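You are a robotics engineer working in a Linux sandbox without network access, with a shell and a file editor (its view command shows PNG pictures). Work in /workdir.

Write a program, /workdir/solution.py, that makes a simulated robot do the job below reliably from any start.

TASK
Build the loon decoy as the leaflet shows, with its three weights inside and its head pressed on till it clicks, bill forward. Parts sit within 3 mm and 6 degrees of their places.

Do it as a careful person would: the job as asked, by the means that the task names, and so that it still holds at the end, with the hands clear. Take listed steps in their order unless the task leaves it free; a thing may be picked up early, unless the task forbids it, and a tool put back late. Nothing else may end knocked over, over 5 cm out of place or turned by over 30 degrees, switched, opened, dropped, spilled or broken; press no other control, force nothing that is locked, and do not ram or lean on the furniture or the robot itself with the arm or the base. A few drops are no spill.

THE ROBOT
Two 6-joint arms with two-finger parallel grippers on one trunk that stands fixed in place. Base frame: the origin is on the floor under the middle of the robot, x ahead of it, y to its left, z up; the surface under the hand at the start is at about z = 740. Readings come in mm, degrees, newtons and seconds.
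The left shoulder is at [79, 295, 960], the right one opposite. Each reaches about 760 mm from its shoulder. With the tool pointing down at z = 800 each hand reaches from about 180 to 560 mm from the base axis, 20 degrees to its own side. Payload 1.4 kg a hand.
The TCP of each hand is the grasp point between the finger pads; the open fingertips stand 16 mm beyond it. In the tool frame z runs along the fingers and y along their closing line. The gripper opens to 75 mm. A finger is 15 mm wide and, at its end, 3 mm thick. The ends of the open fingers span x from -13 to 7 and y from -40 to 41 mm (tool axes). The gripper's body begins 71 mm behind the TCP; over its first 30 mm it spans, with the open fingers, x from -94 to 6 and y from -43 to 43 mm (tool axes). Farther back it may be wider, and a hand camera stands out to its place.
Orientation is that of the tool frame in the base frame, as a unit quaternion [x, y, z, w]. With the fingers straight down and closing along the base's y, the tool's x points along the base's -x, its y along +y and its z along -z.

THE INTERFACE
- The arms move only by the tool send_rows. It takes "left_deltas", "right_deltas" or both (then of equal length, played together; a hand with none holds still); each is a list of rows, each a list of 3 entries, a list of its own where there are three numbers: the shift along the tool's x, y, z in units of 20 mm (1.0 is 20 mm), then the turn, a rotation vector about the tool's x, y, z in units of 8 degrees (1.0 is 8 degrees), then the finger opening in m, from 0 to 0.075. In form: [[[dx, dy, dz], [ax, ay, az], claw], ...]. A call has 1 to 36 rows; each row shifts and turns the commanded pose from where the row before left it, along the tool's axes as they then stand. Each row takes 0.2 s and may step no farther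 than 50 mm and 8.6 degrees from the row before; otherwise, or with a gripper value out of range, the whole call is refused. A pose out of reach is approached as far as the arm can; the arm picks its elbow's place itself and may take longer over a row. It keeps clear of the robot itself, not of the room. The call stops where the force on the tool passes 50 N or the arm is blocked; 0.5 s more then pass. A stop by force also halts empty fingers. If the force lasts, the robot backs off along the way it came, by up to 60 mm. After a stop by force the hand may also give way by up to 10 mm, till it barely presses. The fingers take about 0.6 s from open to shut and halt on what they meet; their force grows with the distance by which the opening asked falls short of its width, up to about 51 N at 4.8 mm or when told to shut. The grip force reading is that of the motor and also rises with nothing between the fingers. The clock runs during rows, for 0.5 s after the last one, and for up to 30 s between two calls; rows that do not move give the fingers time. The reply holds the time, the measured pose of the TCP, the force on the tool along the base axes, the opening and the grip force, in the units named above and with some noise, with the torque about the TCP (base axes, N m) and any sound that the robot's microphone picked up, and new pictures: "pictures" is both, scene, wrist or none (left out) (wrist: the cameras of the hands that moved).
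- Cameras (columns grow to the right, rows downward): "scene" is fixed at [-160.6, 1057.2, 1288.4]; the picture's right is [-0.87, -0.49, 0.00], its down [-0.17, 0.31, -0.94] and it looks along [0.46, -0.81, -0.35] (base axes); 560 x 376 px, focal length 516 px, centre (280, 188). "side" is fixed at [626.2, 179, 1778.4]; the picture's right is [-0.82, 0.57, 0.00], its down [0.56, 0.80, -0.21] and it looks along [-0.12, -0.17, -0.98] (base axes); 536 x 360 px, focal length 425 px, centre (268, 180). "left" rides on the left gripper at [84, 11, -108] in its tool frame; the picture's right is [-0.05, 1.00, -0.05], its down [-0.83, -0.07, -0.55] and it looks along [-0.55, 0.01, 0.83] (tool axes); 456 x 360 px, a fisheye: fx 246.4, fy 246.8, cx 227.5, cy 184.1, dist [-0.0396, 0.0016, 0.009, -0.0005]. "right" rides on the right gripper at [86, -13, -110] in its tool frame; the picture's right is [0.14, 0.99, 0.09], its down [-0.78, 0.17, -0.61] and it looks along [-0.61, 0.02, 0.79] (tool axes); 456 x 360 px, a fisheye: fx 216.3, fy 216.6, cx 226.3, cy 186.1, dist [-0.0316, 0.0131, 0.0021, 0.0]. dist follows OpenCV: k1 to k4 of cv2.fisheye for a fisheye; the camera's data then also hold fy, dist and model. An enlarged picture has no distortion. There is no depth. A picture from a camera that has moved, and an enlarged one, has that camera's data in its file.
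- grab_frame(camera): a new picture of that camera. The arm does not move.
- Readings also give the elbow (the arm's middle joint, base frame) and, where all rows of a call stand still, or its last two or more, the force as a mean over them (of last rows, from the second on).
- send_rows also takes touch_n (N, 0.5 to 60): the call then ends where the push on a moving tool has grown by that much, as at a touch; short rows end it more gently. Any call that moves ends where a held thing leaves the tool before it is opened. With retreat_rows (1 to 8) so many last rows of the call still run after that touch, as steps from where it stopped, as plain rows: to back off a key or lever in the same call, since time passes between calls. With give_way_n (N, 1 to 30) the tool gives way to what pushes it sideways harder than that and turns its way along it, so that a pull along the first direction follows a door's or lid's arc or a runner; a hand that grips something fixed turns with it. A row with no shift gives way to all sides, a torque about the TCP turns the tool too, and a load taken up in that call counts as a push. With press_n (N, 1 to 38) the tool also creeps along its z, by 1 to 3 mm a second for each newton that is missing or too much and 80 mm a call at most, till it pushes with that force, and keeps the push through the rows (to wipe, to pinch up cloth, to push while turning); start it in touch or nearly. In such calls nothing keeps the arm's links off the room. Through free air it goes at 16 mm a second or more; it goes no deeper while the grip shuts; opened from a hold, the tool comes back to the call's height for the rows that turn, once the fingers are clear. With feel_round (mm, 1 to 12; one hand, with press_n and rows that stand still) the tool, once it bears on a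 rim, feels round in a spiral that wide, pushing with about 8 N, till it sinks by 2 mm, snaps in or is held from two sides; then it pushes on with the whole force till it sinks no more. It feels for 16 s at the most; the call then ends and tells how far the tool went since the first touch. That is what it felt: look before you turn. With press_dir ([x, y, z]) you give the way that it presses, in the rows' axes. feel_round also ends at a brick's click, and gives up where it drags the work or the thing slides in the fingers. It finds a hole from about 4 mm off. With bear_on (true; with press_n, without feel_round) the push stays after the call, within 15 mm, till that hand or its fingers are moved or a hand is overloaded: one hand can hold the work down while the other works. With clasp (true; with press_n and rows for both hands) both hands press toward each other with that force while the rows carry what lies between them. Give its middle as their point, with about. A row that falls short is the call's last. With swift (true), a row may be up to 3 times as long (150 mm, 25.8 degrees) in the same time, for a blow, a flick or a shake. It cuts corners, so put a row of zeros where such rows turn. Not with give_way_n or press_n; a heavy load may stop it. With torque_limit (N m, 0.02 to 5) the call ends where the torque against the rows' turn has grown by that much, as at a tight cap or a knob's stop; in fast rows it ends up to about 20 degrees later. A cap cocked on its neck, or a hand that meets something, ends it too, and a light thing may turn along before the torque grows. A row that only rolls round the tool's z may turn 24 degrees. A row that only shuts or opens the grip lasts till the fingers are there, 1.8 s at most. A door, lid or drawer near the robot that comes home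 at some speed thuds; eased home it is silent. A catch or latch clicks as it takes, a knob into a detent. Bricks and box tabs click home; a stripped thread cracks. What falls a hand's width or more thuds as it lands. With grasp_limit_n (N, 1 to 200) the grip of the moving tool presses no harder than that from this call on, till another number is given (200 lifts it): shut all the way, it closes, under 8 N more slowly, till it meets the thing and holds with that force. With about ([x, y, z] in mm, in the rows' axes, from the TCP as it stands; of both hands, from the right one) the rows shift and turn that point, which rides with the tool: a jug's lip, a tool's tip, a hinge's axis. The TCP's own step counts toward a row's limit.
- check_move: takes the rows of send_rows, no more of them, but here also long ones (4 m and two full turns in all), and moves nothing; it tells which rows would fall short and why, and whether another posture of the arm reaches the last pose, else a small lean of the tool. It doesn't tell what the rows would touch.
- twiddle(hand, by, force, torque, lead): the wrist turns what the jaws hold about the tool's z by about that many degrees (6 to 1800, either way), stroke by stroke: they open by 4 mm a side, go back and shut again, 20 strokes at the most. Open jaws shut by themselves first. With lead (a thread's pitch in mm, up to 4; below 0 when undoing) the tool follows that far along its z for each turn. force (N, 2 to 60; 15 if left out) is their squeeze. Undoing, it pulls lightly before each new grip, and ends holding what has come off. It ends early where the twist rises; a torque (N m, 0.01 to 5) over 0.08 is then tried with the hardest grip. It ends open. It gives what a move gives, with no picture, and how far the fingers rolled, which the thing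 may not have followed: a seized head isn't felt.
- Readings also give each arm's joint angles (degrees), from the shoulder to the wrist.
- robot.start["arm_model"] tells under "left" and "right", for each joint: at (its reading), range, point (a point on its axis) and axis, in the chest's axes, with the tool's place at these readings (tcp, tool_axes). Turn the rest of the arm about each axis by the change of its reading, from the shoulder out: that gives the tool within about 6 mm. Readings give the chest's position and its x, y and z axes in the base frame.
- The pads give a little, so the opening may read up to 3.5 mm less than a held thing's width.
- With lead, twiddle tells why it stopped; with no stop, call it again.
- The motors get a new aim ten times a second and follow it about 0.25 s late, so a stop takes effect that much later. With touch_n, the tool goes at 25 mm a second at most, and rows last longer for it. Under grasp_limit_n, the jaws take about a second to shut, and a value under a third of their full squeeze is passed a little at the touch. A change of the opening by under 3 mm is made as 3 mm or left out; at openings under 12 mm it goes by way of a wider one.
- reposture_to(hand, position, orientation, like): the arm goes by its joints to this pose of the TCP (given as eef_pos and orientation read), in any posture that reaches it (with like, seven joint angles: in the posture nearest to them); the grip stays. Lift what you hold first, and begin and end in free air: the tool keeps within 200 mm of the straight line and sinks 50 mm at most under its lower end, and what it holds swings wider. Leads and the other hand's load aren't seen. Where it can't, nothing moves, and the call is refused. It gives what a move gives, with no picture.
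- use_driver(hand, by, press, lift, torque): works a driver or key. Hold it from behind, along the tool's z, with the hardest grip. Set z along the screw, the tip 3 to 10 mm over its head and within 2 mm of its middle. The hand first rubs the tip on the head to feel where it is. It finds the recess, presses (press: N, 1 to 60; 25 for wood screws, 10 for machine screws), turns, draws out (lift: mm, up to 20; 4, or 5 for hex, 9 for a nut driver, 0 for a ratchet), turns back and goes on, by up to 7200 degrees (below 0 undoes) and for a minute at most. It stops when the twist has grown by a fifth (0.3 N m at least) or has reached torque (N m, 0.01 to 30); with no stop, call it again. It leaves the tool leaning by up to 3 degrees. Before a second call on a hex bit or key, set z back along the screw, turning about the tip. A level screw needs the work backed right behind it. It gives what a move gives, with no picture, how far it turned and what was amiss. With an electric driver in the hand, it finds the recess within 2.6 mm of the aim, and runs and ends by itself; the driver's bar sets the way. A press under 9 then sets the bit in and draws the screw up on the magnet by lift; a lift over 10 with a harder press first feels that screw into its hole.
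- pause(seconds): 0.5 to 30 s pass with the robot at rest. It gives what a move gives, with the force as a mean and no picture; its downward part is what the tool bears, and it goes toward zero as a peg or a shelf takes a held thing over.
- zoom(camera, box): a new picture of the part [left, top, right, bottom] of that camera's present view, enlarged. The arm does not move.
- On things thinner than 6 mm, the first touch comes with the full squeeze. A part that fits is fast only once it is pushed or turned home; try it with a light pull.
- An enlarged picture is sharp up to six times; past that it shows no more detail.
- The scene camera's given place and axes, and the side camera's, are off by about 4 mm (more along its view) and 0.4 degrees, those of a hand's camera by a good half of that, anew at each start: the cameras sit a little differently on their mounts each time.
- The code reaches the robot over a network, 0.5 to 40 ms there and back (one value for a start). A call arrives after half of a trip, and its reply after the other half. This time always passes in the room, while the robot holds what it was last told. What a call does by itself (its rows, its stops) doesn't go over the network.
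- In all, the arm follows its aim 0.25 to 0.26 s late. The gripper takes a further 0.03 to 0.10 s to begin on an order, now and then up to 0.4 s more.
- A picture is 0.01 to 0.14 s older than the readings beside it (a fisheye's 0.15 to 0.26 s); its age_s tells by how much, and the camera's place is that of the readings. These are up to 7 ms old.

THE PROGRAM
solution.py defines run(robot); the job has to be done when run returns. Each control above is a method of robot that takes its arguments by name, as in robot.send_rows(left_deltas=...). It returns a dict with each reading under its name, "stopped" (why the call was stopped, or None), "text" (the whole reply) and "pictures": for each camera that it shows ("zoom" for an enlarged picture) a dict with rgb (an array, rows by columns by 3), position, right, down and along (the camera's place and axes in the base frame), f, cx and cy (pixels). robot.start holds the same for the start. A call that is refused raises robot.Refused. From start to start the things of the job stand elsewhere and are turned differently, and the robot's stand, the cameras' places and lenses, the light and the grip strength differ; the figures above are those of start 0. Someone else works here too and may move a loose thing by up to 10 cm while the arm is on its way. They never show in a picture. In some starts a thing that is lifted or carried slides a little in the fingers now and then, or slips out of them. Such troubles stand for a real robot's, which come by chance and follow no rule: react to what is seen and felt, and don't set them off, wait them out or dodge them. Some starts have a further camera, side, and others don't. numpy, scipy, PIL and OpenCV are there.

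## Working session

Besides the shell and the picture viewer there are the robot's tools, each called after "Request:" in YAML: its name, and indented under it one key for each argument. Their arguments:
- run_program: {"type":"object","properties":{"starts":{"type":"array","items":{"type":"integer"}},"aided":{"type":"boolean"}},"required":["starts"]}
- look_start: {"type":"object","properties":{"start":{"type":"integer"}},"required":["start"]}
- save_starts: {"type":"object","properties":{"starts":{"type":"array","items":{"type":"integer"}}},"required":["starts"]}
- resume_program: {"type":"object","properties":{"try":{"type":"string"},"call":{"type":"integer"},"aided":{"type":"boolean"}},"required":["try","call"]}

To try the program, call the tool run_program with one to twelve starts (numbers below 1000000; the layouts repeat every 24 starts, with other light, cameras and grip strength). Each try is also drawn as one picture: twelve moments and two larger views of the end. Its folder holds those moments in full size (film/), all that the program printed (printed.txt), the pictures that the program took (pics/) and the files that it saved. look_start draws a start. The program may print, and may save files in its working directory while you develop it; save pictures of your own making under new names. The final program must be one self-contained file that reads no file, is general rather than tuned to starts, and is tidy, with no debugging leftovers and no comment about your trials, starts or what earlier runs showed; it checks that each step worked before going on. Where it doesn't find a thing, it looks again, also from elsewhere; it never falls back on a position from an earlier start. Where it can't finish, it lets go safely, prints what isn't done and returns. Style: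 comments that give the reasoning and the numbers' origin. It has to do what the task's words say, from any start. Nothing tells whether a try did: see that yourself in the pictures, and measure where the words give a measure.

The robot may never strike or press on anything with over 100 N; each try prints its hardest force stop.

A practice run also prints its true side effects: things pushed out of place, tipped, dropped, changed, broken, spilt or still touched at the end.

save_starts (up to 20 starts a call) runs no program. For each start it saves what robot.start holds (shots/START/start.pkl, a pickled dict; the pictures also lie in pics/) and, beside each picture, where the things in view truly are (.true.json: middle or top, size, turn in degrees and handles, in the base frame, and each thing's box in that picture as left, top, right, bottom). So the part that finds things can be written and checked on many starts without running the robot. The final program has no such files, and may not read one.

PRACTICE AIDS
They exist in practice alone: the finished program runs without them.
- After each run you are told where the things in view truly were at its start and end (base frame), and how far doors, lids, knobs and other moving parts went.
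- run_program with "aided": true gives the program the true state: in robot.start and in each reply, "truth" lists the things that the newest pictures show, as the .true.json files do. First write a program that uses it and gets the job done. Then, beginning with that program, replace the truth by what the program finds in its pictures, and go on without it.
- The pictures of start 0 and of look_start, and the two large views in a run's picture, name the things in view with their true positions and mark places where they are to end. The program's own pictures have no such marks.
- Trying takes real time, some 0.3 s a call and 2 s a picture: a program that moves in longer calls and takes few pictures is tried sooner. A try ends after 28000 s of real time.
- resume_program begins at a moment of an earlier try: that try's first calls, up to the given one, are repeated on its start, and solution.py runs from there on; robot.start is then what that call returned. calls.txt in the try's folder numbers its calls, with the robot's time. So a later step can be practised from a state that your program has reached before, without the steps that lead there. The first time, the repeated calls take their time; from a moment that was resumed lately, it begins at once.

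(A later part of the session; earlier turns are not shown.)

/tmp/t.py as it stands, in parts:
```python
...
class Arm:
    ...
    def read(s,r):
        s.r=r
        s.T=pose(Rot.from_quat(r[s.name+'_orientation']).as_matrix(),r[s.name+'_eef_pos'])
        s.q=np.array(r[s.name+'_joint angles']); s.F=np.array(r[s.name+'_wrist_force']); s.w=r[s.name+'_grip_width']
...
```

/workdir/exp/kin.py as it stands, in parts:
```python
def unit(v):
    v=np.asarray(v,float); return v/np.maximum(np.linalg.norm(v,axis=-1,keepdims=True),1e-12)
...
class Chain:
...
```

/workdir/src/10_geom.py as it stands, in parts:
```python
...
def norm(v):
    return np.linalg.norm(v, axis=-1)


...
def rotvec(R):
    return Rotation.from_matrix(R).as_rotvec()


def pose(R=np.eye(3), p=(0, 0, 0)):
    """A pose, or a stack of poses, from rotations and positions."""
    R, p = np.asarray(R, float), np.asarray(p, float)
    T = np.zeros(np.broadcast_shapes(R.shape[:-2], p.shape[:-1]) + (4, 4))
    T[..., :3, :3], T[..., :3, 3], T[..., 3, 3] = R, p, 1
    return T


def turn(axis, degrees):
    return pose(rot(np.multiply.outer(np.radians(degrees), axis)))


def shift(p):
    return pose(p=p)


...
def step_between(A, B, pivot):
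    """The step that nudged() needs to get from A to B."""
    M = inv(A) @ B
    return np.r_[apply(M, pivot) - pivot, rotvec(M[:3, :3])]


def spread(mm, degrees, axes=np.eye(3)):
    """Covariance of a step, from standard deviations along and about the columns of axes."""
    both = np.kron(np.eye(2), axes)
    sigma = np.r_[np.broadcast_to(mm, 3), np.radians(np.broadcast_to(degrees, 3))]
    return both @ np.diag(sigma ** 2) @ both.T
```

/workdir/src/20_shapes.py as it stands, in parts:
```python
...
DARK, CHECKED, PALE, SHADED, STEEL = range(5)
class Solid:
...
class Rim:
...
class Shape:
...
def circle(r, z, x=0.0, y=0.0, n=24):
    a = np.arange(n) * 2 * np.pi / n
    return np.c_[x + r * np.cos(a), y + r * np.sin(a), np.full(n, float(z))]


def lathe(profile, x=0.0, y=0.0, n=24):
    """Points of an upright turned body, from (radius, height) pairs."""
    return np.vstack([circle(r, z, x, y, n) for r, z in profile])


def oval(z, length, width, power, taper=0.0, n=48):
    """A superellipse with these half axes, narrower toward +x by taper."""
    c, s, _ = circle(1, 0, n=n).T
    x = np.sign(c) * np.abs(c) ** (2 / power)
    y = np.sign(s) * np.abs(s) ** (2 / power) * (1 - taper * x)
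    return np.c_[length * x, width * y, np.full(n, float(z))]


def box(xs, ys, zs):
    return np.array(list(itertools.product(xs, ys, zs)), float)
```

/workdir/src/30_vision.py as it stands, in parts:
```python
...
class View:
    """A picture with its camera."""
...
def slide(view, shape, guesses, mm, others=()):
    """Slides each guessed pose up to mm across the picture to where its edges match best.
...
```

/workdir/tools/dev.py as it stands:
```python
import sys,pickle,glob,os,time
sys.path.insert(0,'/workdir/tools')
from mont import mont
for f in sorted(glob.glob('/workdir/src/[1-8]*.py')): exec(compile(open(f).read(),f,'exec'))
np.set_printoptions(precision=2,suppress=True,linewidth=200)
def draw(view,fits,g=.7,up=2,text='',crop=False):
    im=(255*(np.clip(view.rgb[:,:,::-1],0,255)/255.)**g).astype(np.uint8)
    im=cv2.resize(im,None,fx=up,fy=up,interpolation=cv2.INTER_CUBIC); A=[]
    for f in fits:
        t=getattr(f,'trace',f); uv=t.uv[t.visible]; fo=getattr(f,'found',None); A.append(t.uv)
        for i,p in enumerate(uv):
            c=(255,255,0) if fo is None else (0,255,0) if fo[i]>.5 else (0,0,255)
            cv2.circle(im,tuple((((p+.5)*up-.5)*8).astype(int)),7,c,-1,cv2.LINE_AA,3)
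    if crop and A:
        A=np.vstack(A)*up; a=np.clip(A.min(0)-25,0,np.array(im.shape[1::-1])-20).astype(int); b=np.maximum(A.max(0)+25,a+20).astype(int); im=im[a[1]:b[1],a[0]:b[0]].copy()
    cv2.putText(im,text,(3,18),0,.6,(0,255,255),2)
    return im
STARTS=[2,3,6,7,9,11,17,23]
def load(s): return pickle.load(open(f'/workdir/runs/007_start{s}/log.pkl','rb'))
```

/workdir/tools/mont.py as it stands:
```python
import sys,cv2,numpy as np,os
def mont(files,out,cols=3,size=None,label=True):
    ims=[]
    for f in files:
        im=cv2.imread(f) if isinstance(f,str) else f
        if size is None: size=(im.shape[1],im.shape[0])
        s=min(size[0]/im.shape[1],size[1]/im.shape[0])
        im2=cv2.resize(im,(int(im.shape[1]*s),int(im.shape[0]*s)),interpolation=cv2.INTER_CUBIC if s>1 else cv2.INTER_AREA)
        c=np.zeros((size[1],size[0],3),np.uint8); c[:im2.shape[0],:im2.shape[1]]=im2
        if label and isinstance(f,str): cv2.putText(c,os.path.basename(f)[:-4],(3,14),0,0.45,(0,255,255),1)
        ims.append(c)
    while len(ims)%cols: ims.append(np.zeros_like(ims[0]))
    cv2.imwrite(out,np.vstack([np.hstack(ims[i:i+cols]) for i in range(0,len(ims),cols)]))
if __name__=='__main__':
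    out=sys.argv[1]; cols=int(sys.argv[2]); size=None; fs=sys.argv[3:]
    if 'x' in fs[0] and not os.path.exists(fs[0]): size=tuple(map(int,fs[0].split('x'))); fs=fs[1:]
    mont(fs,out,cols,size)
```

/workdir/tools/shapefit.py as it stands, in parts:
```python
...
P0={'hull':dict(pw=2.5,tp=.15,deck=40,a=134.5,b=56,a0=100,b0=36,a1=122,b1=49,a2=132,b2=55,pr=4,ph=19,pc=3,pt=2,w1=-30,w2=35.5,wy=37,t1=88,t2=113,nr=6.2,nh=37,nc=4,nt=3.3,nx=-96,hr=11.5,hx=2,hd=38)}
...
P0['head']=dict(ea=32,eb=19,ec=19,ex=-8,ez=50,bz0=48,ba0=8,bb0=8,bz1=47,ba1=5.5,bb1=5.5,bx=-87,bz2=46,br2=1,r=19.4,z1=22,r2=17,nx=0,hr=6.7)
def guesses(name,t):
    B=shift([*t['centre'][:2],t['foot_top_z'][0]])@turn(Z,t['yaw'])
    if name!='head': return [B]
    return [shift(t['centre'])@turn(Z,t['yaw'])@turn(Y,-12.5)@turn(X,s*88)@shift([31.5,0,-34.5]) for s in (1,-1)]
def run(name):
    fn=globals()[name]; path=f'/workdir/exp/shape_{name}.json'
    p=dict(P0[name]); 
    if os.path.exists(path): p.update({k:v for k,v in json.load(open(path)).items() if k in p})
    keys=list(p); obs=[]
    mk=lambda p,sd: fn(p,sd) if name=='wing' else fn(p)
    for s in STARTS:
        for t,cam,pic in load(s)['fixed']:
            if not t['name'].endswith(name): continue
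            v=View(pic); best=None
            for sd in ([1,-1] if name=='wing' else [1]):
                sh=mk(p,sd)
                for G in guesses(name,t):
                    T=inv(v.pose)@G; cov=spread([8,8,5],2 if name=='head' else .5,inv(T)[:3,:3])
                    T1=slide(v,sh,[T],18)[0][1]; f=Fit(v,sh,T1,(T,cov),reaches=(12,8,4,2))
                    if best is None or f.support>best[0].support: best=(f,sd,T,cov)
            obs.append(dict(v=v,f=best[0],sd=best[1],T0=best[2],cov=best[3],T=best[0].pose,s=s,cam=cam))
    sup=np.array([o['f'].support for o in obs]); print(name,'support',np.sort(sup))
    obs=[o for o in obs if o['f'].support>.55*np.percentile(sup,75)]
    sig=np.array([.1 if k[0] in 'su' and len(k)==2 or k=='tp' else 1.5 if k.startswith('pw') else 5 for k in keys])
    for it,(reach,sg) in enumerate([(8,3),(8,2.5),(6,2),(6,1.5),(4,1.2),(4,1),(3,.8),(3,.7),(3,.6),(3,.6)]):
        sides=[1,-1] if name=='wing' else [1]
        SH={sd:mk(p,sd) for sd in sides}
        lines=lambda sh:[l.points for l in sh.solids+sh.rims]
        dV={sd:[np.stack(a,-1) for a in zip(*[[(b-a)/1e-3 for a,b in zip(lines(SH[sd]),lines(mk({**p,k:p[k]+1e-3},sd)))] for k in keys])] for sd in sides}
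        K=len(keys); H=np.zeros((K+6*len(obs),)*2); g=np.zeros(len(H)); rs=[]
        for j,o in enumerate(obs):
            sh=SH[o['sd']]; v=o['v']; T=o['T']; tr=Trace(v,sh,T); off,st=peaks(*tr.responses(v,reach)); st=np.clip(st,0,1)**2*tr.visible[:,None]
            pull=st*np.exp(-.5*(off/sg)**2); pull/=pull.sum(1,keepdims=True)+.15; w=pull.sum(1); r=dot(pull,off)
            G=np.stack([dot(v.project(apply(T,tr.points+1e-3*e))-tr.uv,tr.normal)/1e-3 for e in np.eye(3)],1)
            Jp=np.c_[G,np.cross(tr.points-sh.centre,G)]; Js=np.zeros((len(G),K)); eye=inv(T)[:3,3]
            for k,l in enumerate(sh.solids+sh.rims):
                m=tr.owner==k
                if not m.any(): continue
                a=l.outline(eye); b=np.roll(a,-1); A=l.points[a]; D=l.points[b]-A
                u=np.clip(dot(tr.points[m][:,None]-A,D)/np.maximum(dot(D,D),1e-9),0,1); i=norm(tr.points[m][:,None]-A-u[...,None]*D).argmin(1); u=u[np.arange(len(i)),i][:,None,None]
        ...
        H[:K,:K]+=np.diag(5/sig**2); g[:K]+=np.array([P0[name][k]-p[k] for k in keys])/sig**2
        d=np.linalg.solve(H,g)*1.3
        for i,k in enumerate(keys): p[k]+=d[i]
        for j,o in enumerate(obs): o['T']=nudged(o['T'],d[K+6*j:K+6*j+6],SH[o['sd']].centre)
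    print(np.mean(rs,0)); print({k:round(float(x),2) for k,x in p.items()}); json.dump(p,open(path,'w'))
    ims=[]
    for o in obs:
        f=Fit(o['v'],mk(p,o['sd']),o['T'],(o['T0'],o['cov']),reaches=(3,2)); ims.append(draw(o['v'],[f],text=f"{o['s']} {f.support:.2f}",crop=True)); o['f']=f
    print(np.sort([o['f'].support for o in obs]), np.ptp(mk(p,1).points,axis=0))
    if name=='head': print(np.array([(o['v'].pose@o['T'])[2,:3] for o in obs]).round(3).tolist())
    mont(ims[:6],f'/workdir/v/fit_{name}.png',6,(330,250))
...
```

View /workdir/v/a.png

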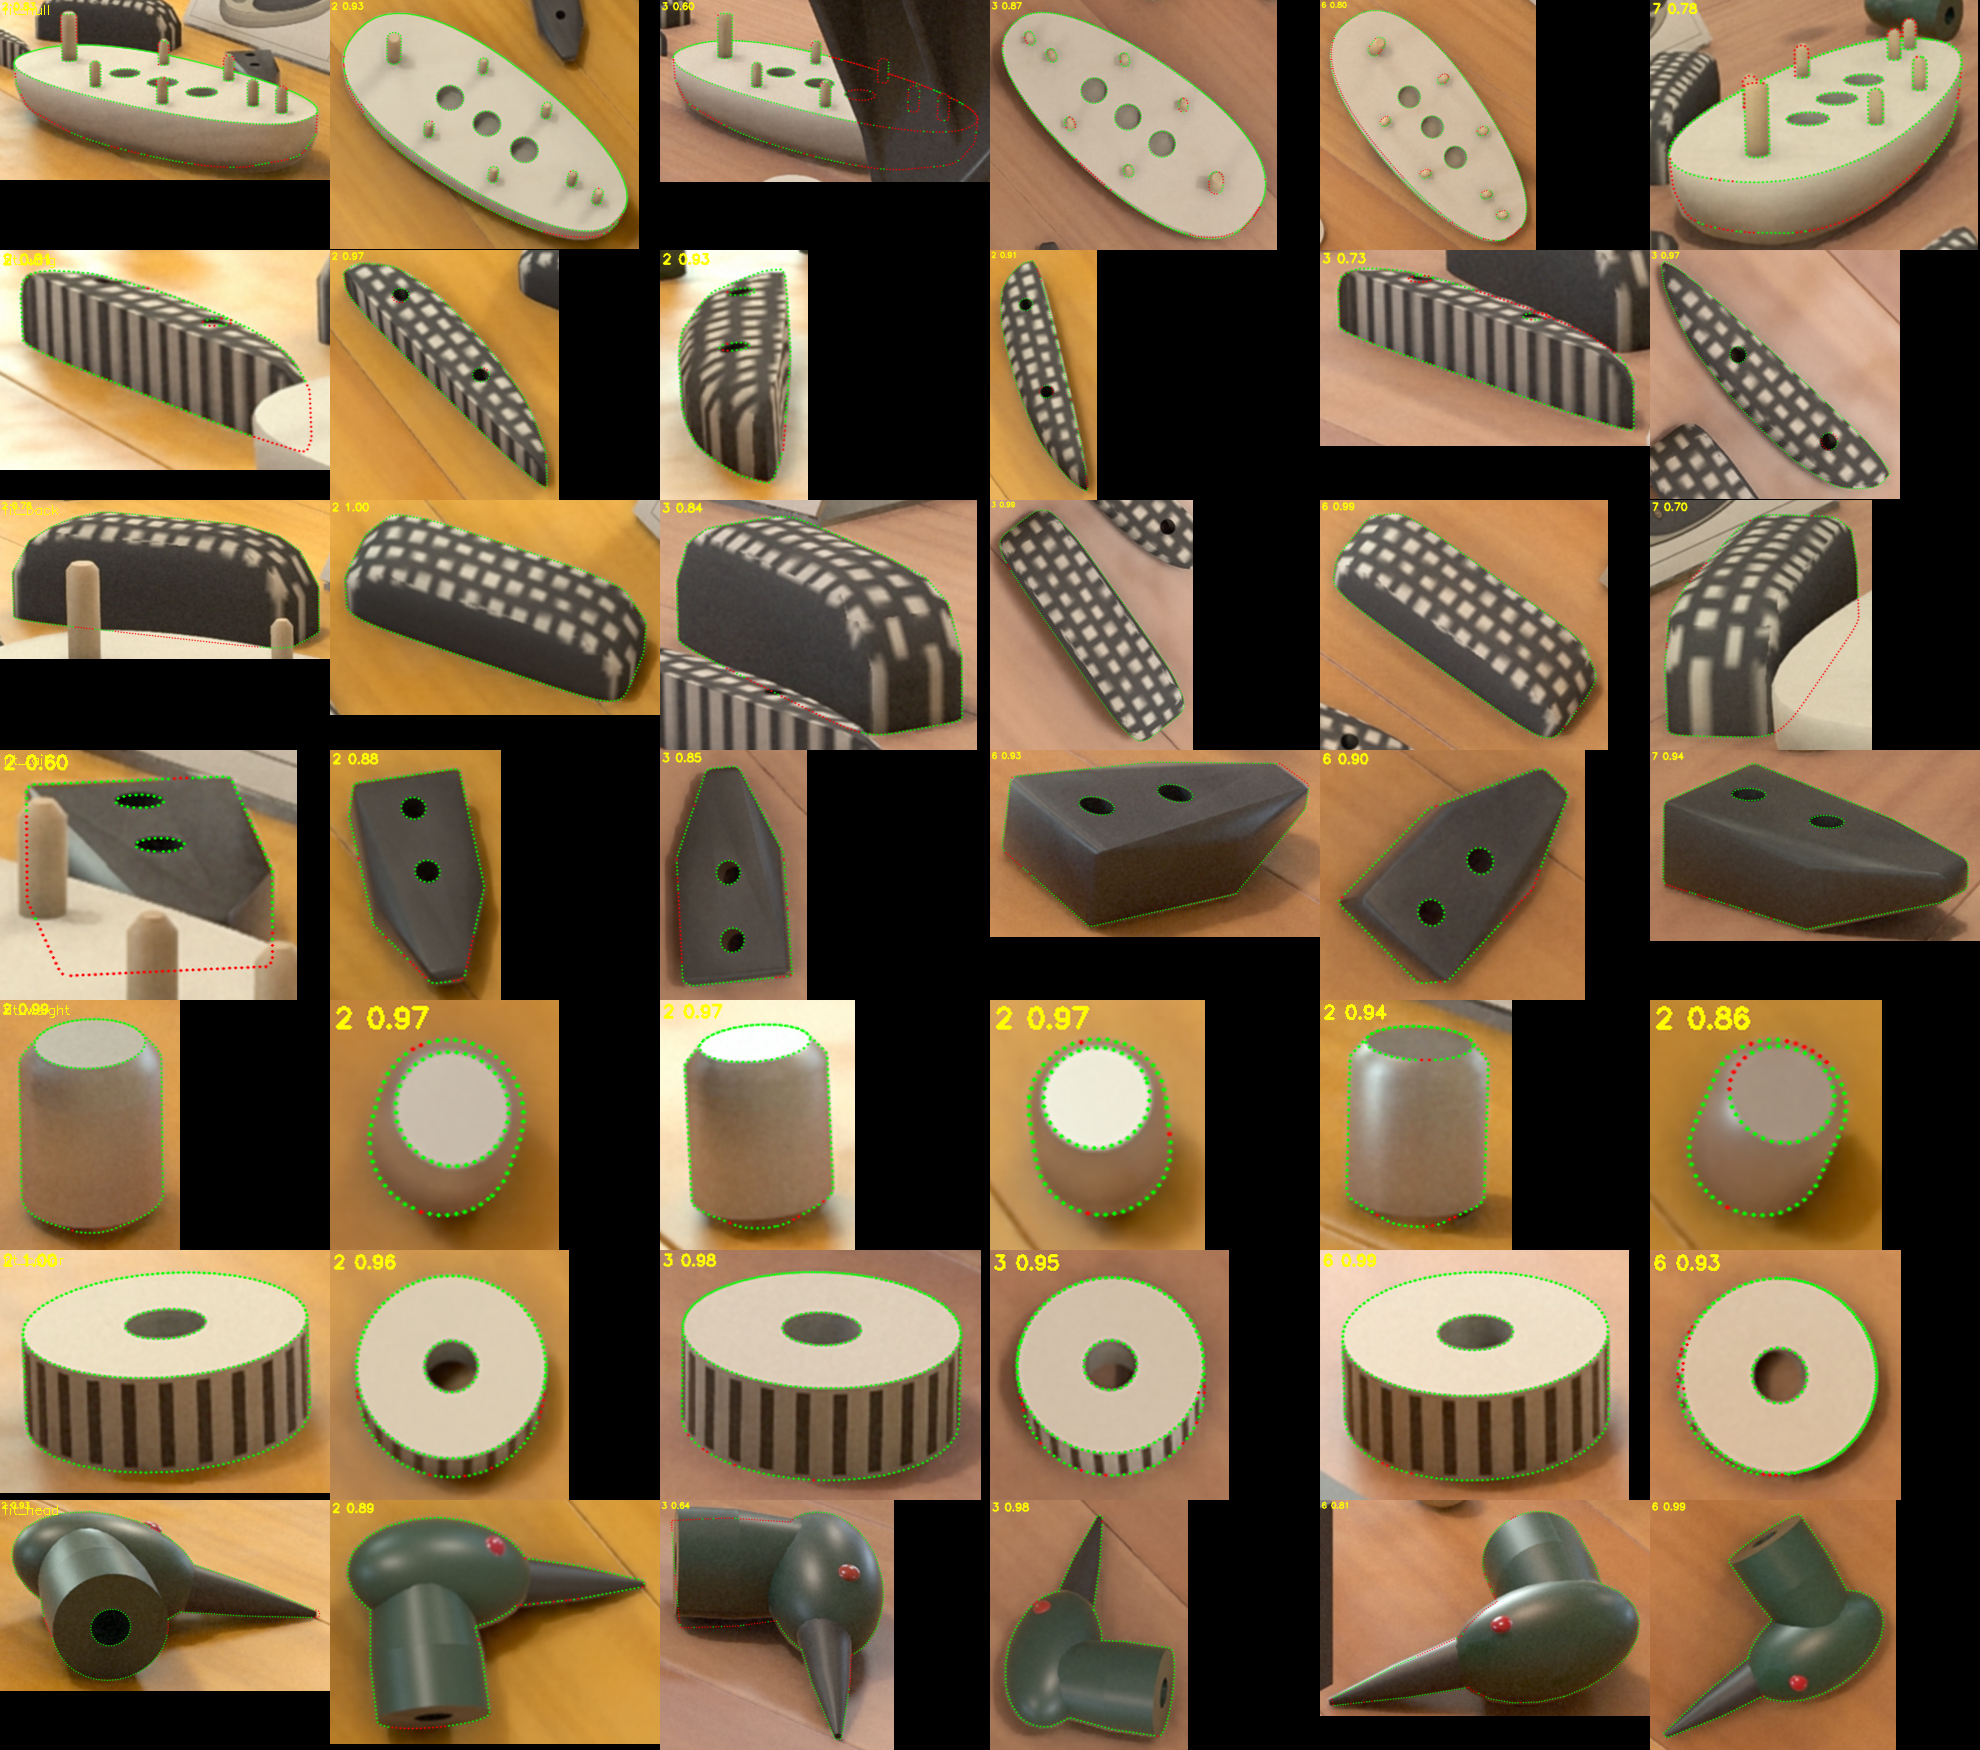

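```bash
cd /workdir; python3 - <<'E'
s=open('tools/shapefit.py').read()
s=s.replace("st=np.clip(st,0,1)**2*tr.visible[:,None]","st=np.clip(st,0,1)**2*(tr.visible&((tr.owner>0)|(name!='hull'))&((tr.points[:,2]>(-46 if o['cam']=='w' else -28))|(name!='finger')))[:,None]")
s=s.replace("def guesses(name,t):","""def finger(p,w):
    V=np.vstack([box([p['xa'+k],p['xb'+k]],[p['ya'+k],p['yb'+k]],[p['z'+k]]) for k in '012'])
    return Shape([Solid((V+[0,w/2,0])*[1,s,1],DARK) for s in (1,-1)])
P0['finger']=dict(xa0=-4,xb0=7,ya0=0,yb0=3,z0=16,xa1=-25,xb1=7,ya1=0,yb1=10,z1=-12,xa2=-58,xb2=7,ya2=2,yb2=22,z2=-52)
def guesses(name,t):""")
s=s.replace("if name=='wing' else fn(p)","if name in('wing','finger') else fn(p)")
s=s.replace("    sup=np.array(","""    if name=='finger':
        items=[(g['zoom'],g['T'],g['w']) for s in STARTS for g in load(s)['grip']]
        for s in range(24):
            st=pickle.load(open(f'/workdir/shots/{s}/start.pkl','rb'))
            items+=[(st['pictures'][a],pose(Rotation.from_quat(st[a+'_orientation']).as_matrix(),st[a+'_eef_pos']),75) for a in ('left','right')]
        for pic,G,w in items:
            v=View(pic); w=int(round(w/15)*15); T=inv(v.pose)@G; wr=v.dist is not None; cov=spread(2.3,.25) if wr else spread(10,4); sh=mk(p,w)
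            T1=T if wr else slide(v,sh,[T],20)[0][1]; f=Fit(v,sh,T1,(T,cov),reaches=(12,8,4,2))
            obs.append(dict(v=v,f=f,sd=w,T0=T,cov=cov,T=f.pose,s=0,cam='w' if wr else 'f'))
    sup=np.array(""")
s=s.replace("sides=[1,-1] if name=='wing' else [1]\n","sides={o['sd'] for o in obs}\n")
s=s.replace("    if name=='head': print(","    if name=='finger': d=np.array([step_between(o['T0'],o['T'],np.zeros(3)) for o in obs if o['cam']=='w']); print(d.mean(0),d.std(0))\n    if 0: print(")
s=s.replace("print(name,'support',np.sort(sup))","print(name)").replace("print(np.sort([o['f'].support for o in obs]),","print(np.median([o['f'].support for o in obs]),")
open('tools/shapefit.py','w').write(s)
E
python3 tools/shapefit.py finger >/dev/null; python3 tools/shapefit.py hull wing back tail head finger
```

```text
hull
[0.33 0.48]
{'pw': 2.34, 'tp': 0.13, 'deck': 41.14, 'a': 134.94, 'b': 56.71, 'a0': 99.75, 'b0': 36.23, 'a1': 122.17, 'b1': 49.22, 'a2': 132.11, 'b2': 54.99, 'pr': 3.96, 'ph': 17.75, 'pc': 1.99, 'pt': 2.29, 'w1': -30.07, 'w2': 34.98, 'wy': 36.59, 't1': 87.08, 't2': 112.01, 'nr': 5.84, 'nh': 35.5, 'nc': 0.64, 'nt': 2.02, 'nx': -95.04, 'hr': 11.44, 'hx': 2.0, 'hd': 37.99}
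0.7889222 [269.87 115.14  76.64]
wing
[0.18 0.78]
{'x0': -80.47, 'x1': 81.72, 'i0': 3.07, 'o0': 8.72, 'o1': 4.66, 'i1': 2.63, 'i2': 1.5, 'i3': 1.18, 'z1': 14.3, 'z2': 19.88, 'z3': 24.34, 's2': 0.97, 'd2': -0.19, 'u2': 0.88, 'e2': -0.05, 's3': 0.85, 'd3': -1.68, 'u3': 0.56, 'e3': -0.02, 'hr': 4.36, 'hz': 24.09, 'hy': -2.89, 'h1': -44.82, 'h2': 20.1, 'w0': 13.74, 'w1': 19.64, 'w2': 26.44, 'w3': 29.36, 'w4': 31.82, 'w5': 32.02, 'w6': 31.14, 'w7': 28.73, 'w8': 25.25, 'w9': 17.97, 'w10': 12.24}
0.8877002 [162.2   32.07  24.34]
back
[0.12 0.8 ]
{'a': 68.77, 'b': 20.53, 'pw': 6.62, 'z1': 20.17, 'z2': 34.99, 'a2': 59.69, 'b2': 20.86, 'pw2': 6.76, 'z3': 41.02, 'a3': 50.86, 'b3': 17.86, 'pw3': 6.32, 'z4': 45.11, 'a4': 37.64, 'b4': 11.97}
0.96249163 [137.53  41.71  45.11]
tail
[0.15 0.74]
{'x0': -36.75, 'x1': 9.18, 'x2': 41.43, 'w': 19.35, 'w2': 6.18, 'h0': 23.16, 'h1': 18.81, 'h2': 19.82, 'z2': 11.51, 'hr': 4.45, 'za': 22.66, 'zb': 21.42, 'ha': -23.17, 'hb': 1.85}
0.9188799 [78.18 38.7  23.16]
head
[0.16 0.75]
{'ea': 33.39, 'eb': 19.01, 'ec': 19.67, 'ex': -8.91, 'ez': 50.19, 'bz0': 47.96, 'ba0': 9.31, 'bb0': 8.95, 'bz1': 47.97, 'ba1': 5.7, 'bb1': 6.18, 'bx': -86.67, 'bz2': 47.73, 'br2': 1.12, 'r': 19.07, 'z1': 20.28, 'r2': 15.21, 'nx': 0.31, 'hr': 6.57}
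0.914901 [110.64  38.15  69.85]
finger
[ nan 0.34]
{'xa0': -4.12, 'xb0': 6.44, 'ya0': 0.2, 'yb0': 1.42, 'z0': 14.8, 'xa1': -15.47, 'xb1': 7.1, 'ya1': -0.07, 'yb1': 5.77, 'z1': 0.62, 'xa2': -57.96, 'xb2': 9.77, 'ya2': 1.97, 'yb2': 19.56, 'z2': -52.25}
0.46593943 [67.73 40.11 67.06]
[ 0.07  0.61 -0.02  0.   -0.   -0.  ] [1.77 1.21 2.6  0.   0.   0.  ]/workdir/tools/shapefit.py:98: RuntimeWarning: invalid value encountered in scalar divide
  rs.append([np.sqrt((pull*off**2).sum()/w.sum())/tr.scale,w.sum()/tr.visible.sum()])
/workdir/tools/shapefit.py:98: RuntimeWarning: invalid value encountered in scalar divide
  rs.append([np.sqrt((pull*off**2).sum()/w.sum())/tr.scale,w.sum()/tr.visible.sum()])
```

View /workdir/v/fit_finger.png

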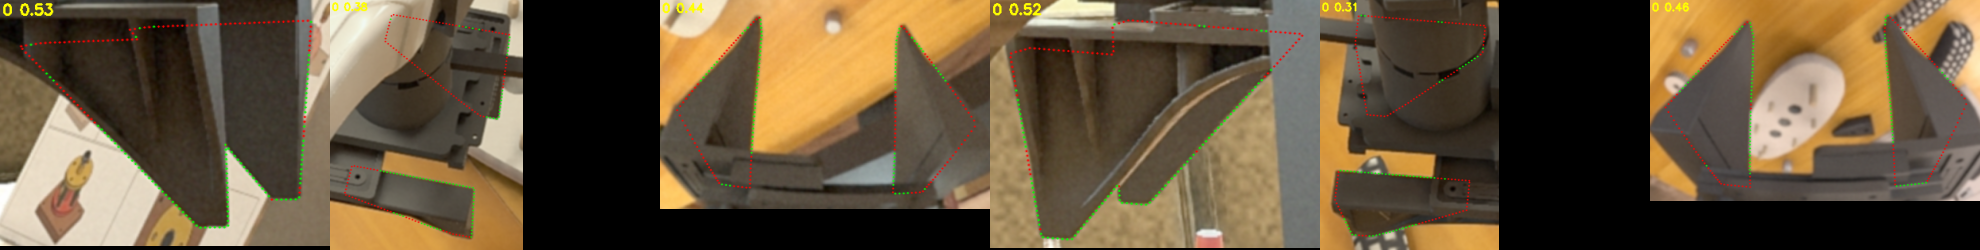

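```bash
cd /workdir; python3 - <<'E'
s=open('tools/shapefit.py').read()
s=s.replace("(-46 if o['cam']=='w' else -28)","-21").replace("xa1=-25,xb1=7,ya1=0,yb1=10,z1=-12,xa2=-58,xb2=7,ya2=2,yb2=22,z2=-52","xa1=-15,xb1=7,ya1=0,yb1=5.5,z1=1,xa2=-36,xb2=8,ya2=.5,yb2=11,z2=-25")
s=s.replace("        for s in range(24):","        items+=[(g['full'],g['T'],75) for s in STARTS for g in load(s)['wrist'][::5]]\n        for s in os.listdir('/workdir/shots'):")
open('tools/shapefit.py','w').write(s)
E
rm exp/shape_finger.json; python3 tools/shapefit.py finger >/dev/null 2>&1; python3 tools/shapefit.py finger 2>/dev/null
cat >> src/20_shapes.py <<'E'
# The kit's dimensions, measured from enlarged pictures of its parts. In each part's frame x runs
# aft and z up from the face on which it is to sit.
DECK = 41.0
WELLS = (-36.0, 2.0, 40.0)
WELL_DEPTH = 14.0
NECK = -95.0


def make_hull():
    deck = oval(DECK, 134.9, 56.7, 2.34, 0.13)
    belly = [oval(z, a, b, 2.34, 0.13) for z, a, b in ((0, 95, 41), (12, 124, 52), (25, 133, 55))]
    small = [(4, DECK), (4, DECK + 15.8), (2.3, DECK + 17.8)]
    pegs = [lathe(small, x, y, 12) for x, y in
            ((-30, 36.6), (-30, -36.6), (35, 36.6), (35, -36.6), (87, 0), (112, 0))]
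    pegs.append(lathe([(5.9, DECK), (5.9, DECK + 33.4), (3.6, DECK + 36)], NECK, 0, 16))
    return Shape([Solid(np.vstack(belly + [deck]), PALE, False)] + [Solid(p, SHADED) for p in pegs],
                 [Rim(deck, PALE)] + [Rim(circle(11.4, DECK, x), SHADED) for x in WELLS])


def make_wing(side):
    """side is the sign of y on the curved edge; the flat edge faces the hull's middle."""
    x, y = np.array([(-80.5, 3.1), (-80.5, 8.7), (-79, 13.7), (-74, 19.6), (-66, 26.4), (-55, 29.4),
                     (-40, 31.8), (-22, 32), (0, 31.1), (20, 28.7), (40, 25.2), (60, 18),
                     (72, 12.2), (81.7, 4.7), (81.7, 2.6), (70, 1.5), (50, 0), (-55, 0),
                     (-70, 1.2)]).T
    layers = [np.c_[x * long + aft, side * (y * wide - 16.5), np.full(len(x), z)]
              for z, long, aft, wide in ((0, 1, 0, 1), (14.3, 1, 0, 1), (19.9, 0.97, -0.2, 0.88),
                                         (24.3, 0.85, -1.7, 0.56))]
    return Shape([Solid(np.vstack(layers), CHECKED)],
                 [Rim(circle(4.4, 24.1, hole, -2.9 * side), SHADED) for hole in (-44.9, 20.1)])


def make_back():
    layers = ((0, 68.8, 20.6), (20.2, 68.8, 20.6), (35, 59.7, 20.8), (41, 50.9, 17.9),
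              (45.1, 37.6, 12))
    return Shape([Solid(np.vstack([oval(*layer, 6.5) for layer in layers]), CHECKED)])


def make_tail():
    sections = ((-36.8, 18.45, 0.9, 22.3), (-35.9, 19.35, 0, 23.2), (9.2, 19.35, 0, 18.8),
                (40.5, 6.2, 11.5, 19.8), (41.4, 5.3, 12.4, 18.9))
    points = [box([x], [a - w, w - a], [low + b, high - b])
              for x, w, low, high in sections for a, b in ((0, 0.9), (0.9, 0))]
    return Shape([Solid(np.vstack(points), DARK)],
                 [Rim(circle(4.45, 22.7, -23.2), SHADED), Rim(circle(4.45, 21.4, 1.8), SHADED)])


def make_head():
    a = np.radians(np.arange(-80, 81, 16))
    skull = lathe(zip(np.cos(a), np.sin(a)), n=20)[:, ::-1] * [33.4, 19, 19.7] + [-8.9, 0, 50.2]
    bill = lathe([(9.1, -34), (5.9, -60), (1.1, -86.7)], n=12)[:, ::-1] + [0, 0, 47.9]
    neck = lathe([(19.1, 0), (19.1, 20.3), (15.3, 48)], n=32)
    return Shape([Solid(p, DARK) for p in (neck, skull, bill)], [Rim(circle(6.5, 0), SHADED, -Z)])


SHAPES = {
    "hull": make_hull(), "wing+": make_wing(1), "wing-": make_wing(-1), "back": make_back(),
    "tail": make_tail(), "head": make_head(),
    "weight": Shape([Solid(lathe([(8.5, 0), (11, 2.5), (11, 24.3), (8.5, 27)]), STEEL)],
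                    [Rim(circle(8.5, 27), STEEL), Rim(circle(8.5, 0), STEEL, -Z)]),
    "collar": Shape([Solid(lathe([(22.6, 0), (22.6, 16)], n=36), STEEL)],
                    [Rim(circle(22.6, 16, n=36), PALE), Rim(circle(6.45, 16), SHADED)]),
}


E
cat exp/base0.py exp/kin.py > exp/old.py
cat > tools/armerr.py <<'E'
exec(open('/workdir/tools/dev.py').read())
sys.path.insert(0,'/workdir/exp'); import old
out=[];ims=[]
for s in STARTS:
    L=load(s)
    for w in L['wrist']:
        t=w['t']; name=t['name'].split()[-1]
        if name in('head',): continue
        G=shift([*t['centre'][:2],t['foot_top_z'][0]])@turn(Z,t['yaw'])@shift([-2.3*(name=='tail'),0,0])
        best=None
        for k in (['wing+','wing-'] if name=='wing' else [name]):
            sh=SHAPES[k]; v=View(w['full']); T=inv(v.pose)@G; cov=spread(15,4)
            T1=slide(v,sh,[shift(unit(T[:3,3])*d)@T@turn(Z,a) for a in (-5,0,5) for d in (-12,0,12)],35)[0][1]; f=Fit(v,sh,T1,(T,cov),reaches=(8,6,4,2))
            v=View(w['zoom']); f0=f; f=Fit(v,sh,f.pose,(T,cov),reaches=(8,6,4,2))
            if best is None or f.support>best.support: best=f; b0=f0
        C=G@inv(best.pose); E=C@inv(v.pose); Tt=E@w['T']
        out.append(dict(s=s,side=w['side'],name=name,T=w['T'],Tt=Tt,q=w['q'],sup=best.support,W=best.weight,G=G,cam=v.pose,P=best.pose,centre=sh.centre,chain=old.Chain(L['start'],w['side'])))
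        if s in (3,17): print(s,w['side'][0],name,f'{best.support:.2f}',Tt[:3,3]-w['T'][:3,3],np.degrees(rotvec(E[:3,:3])),w['q'].round(),'fish-zoom',norm(step_between(b0.pose,best.pose,sh.centre)[:3]).round(1))
        if s==17: ims.append(draw(v,[best],text=f'{best.support:.2f}'))
mont(ims[2:14],'/workdir/v/a.png',4,(420,420)); pickle.dump(out,open('/workdir/exp/armerr.pkl','wb'))
E
time python3 tools/armerr.py
```

```text
finger
[0.19 0.49]
{'xa0': -3.92, 'xb0': 6.91, 'ya0': 0.0, 'yb0': 2.33, 'z0': 14.56, 'xa1': -15.8, 'xb1': 7.02, 'ya1': -0.08, 'yb1': 4.29, 'z1': 1.02, 'xa2': -37.73, 'xb2': 7.45, 'ya2': 1.35, 'yb2': 9.88, 'z2': -23.57}
0.62475336 [45.17 20.75 38.12]
[-0.02  0.5  -0.01 -0.    0.   -0.  ] [1.9  1.29 2.64 0.   0.   0.  ]
3 r hull 0.84 [ -0.19 -11.57  -4.64] [-1.02  3.2  -2.48] [  38.   62.    0.   39.   78.   93. -108.] fish-zoom 0.6
3 r hull 0.88 [ -1.76 -10.33  -5.24] [-1.36  4.16 -2.39] [  36.   62.    0.   38.   78.   89. -101.] fish-zoom 0.8
3 r hull 0.85 [ -2.03 -10.81  -4.91] [-1.07  3.68 -2.5 ] [  35.   61.    0.   39.   78.   88. -103.] fish-zoom 0.7
3 r hull 0.89 [  0.27 -11.33  -5.38] [-1.21  4.27 -2.23] [ 37.  58.   0.  46.  71.  91. -88.] fish-zoom 1.0
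3 r weight 0.92 [  4.18 -15.    -2.26] [-1.45  3.41 -0.87] [ 49.  32.   0.  97.  52.  90. -64.] fish-zoom 3.4
3 r weight 0.85 [1.63 1.97 2.34] [ 1.61  2.75 -0.37] [-12.  27.   0. 105.  48.  90.  47.] fish-zoom 5.4
3 r weight 0.93 [ 0.35 -3.16  1.72] [1.   2.98 0.31] [ 4. 36.  0. 90. 54. 88. -3.] fish-zoom 4.7
3 r collar 0.98 [ 1.06 -7.85  0.97] [-0.48  3.57  0.05] [26. 40.  0. 85. 54. 89.  2.] fish-zoom 0.3
3 l hull 0.93 [2.85 8.78 0.29] [0.94 2.52 2.78] [ 31.  60.   0.  43.  70.  89. 106.] fish-zoom 0.7
3 l hull 0.85 [-0.82 16.87 -3.45] [1.55 2.34 2.98] [ 41.  63.   0.  36.  73.  90. -94.] fish-zoom 0.8
3 l hull 0.91 [ 1.5   7.69 -0.93] [0.83 2.33 2.56] [31. 58.  0. 46. 67. 89. 92.] fish-zoom 0.9
3 l hull 0.91 [ 2.32  9.9  -0.35] [0.82 2.02 2.86] [32. 63.  0. 36. 74. 90. 98.] fish-zoom 0.8
3 l wing 0.90 [-7.48  1.03  2.71] [-0.07  0.41  2.76] [  8.  50.   0.  65.  64.  90. -46.] fish-zoom 1.0
3 l wing 0.96 [0.47 9.81 2.79] [0.22 3.58 2.26] [ 33.  27.   0. 104.  47.  89. -12.] fish-zoom 1.3
3 l back 0.97 [-7.34 -1.14 -0.94] [-0.56  2.77  2.72] [  2.  66.   0.  33.  77.  93. -55.] fish-zoom 0.6
3 l tail 0.93 [-4.62 10.73 -3.6 ] [0.62 3.83 2.27] [ 24.  68.   0.  37.  46.  85. -31.] fish-zoom 0.6
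17 r hull 0.89 [ 0.55 -4.71 -7.65] [-0.47 -0.25  0.51] [ 31.  39.   0.  78.  62.  89. 108.] fish-zoom 0.7
17 r hull 0.86 [-2.7   4.17 -6.38] [-1.12 -0.81  0.39] [  42.   40.    0.   77.   62.   89. -102.] fish-zoom 0.8
17 r hull 0.88 [ 4.74 -1.06 -8.14] [-1.14 -0.44  0.71] [33. 51.  0. 57. 71. 90. 49.] fish-zoom 1.3
17 r hull 0.82 [ 3.27 -5.73 -7.37] [0.04 0.11 0.67] [33. 41.  0. 74. 62. 92. 90.] fish-zoom 0.8
17 r weight 0.99 [ 0.16 -5.07 -6.58] [-1.32 -0.72 -2.22] [ -3.  14.   0. 122.  45.  91.  70.] fish-zoom 0.3
17 r weight 0.90 [ 3.39  6.42 -6.71] [-0.45 -0.36 -0.38] [  9.  59.   0.  49.  66.  95. -57.] fish-zoom 4.4
17 r weight 0.94 [ 4.97 -2.43 -6.87] [-0.85 -0.84  0.12] [ 12.  22.   0. 111.  45.  89.  22.] fish-zoom 1.9
17 r tail 0.73 [ 2.96  8.24 -1.48] [-3.66  1.37 -1.02] [ 31.  68.   0.  34.  59.  95. -54.] fish-zoom 4.4
17 r collar 0.94 [ 5.78  3.24 -5.02] [-0.91  0.03 -0.63] [14. 66.  0. 36. 67. 90. -5.] fish-zoom 0.2
17 l hull 0.90 [-4.47 -7.82  0.7 ] [-0.24 -2.86 -2.1 ] [38. 56.  0. 49. 74. 91. 71.] fish-zoom 0.8
17 l hull 0.93 [-4.   -7.6   1.17] [-0.1  -2.87 -2.09] [37. 62.  0. 38. 81. 89. 69.] fish-zoom 0.9
17 l hull 0.88 [-2.13 -7.18  3.28] [-0.37 -2.85 -2.  ] [38. 50.  0. 58. 70. 92. 97.] fish-zoom 0.7
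17 l hull 0.88 [-3.77 -7.29  1.41] [-0.29 -2.95 -2.09] [37. 55.  0. 50. 74. 90. 80.] fish-zoom 0.6
17 l wing 0.91 [-1.58 -5.4  -0.93] [ 2.22 -3.07 -1.42] [ 8. 68.  0. 31. 80. 91. 63.] fish-zoom 0.8
17 l wing 0.89 [ 3.79 -2.27  5.09] [-0.41 -0.59 -2.07] [ 25.  40.   0.  83.  57.  91. -94.] fish-zoom 1.9
17 l back 0.96 [-2.06 -6.78  6.7 ] [ 0.93 -0.5  -1.11] [13. 62.  0. 44. 49. 96. 53.] fish-zoom 1.0
real	0m25.545s
user	0m25.604s
sys	0m0.160s
```

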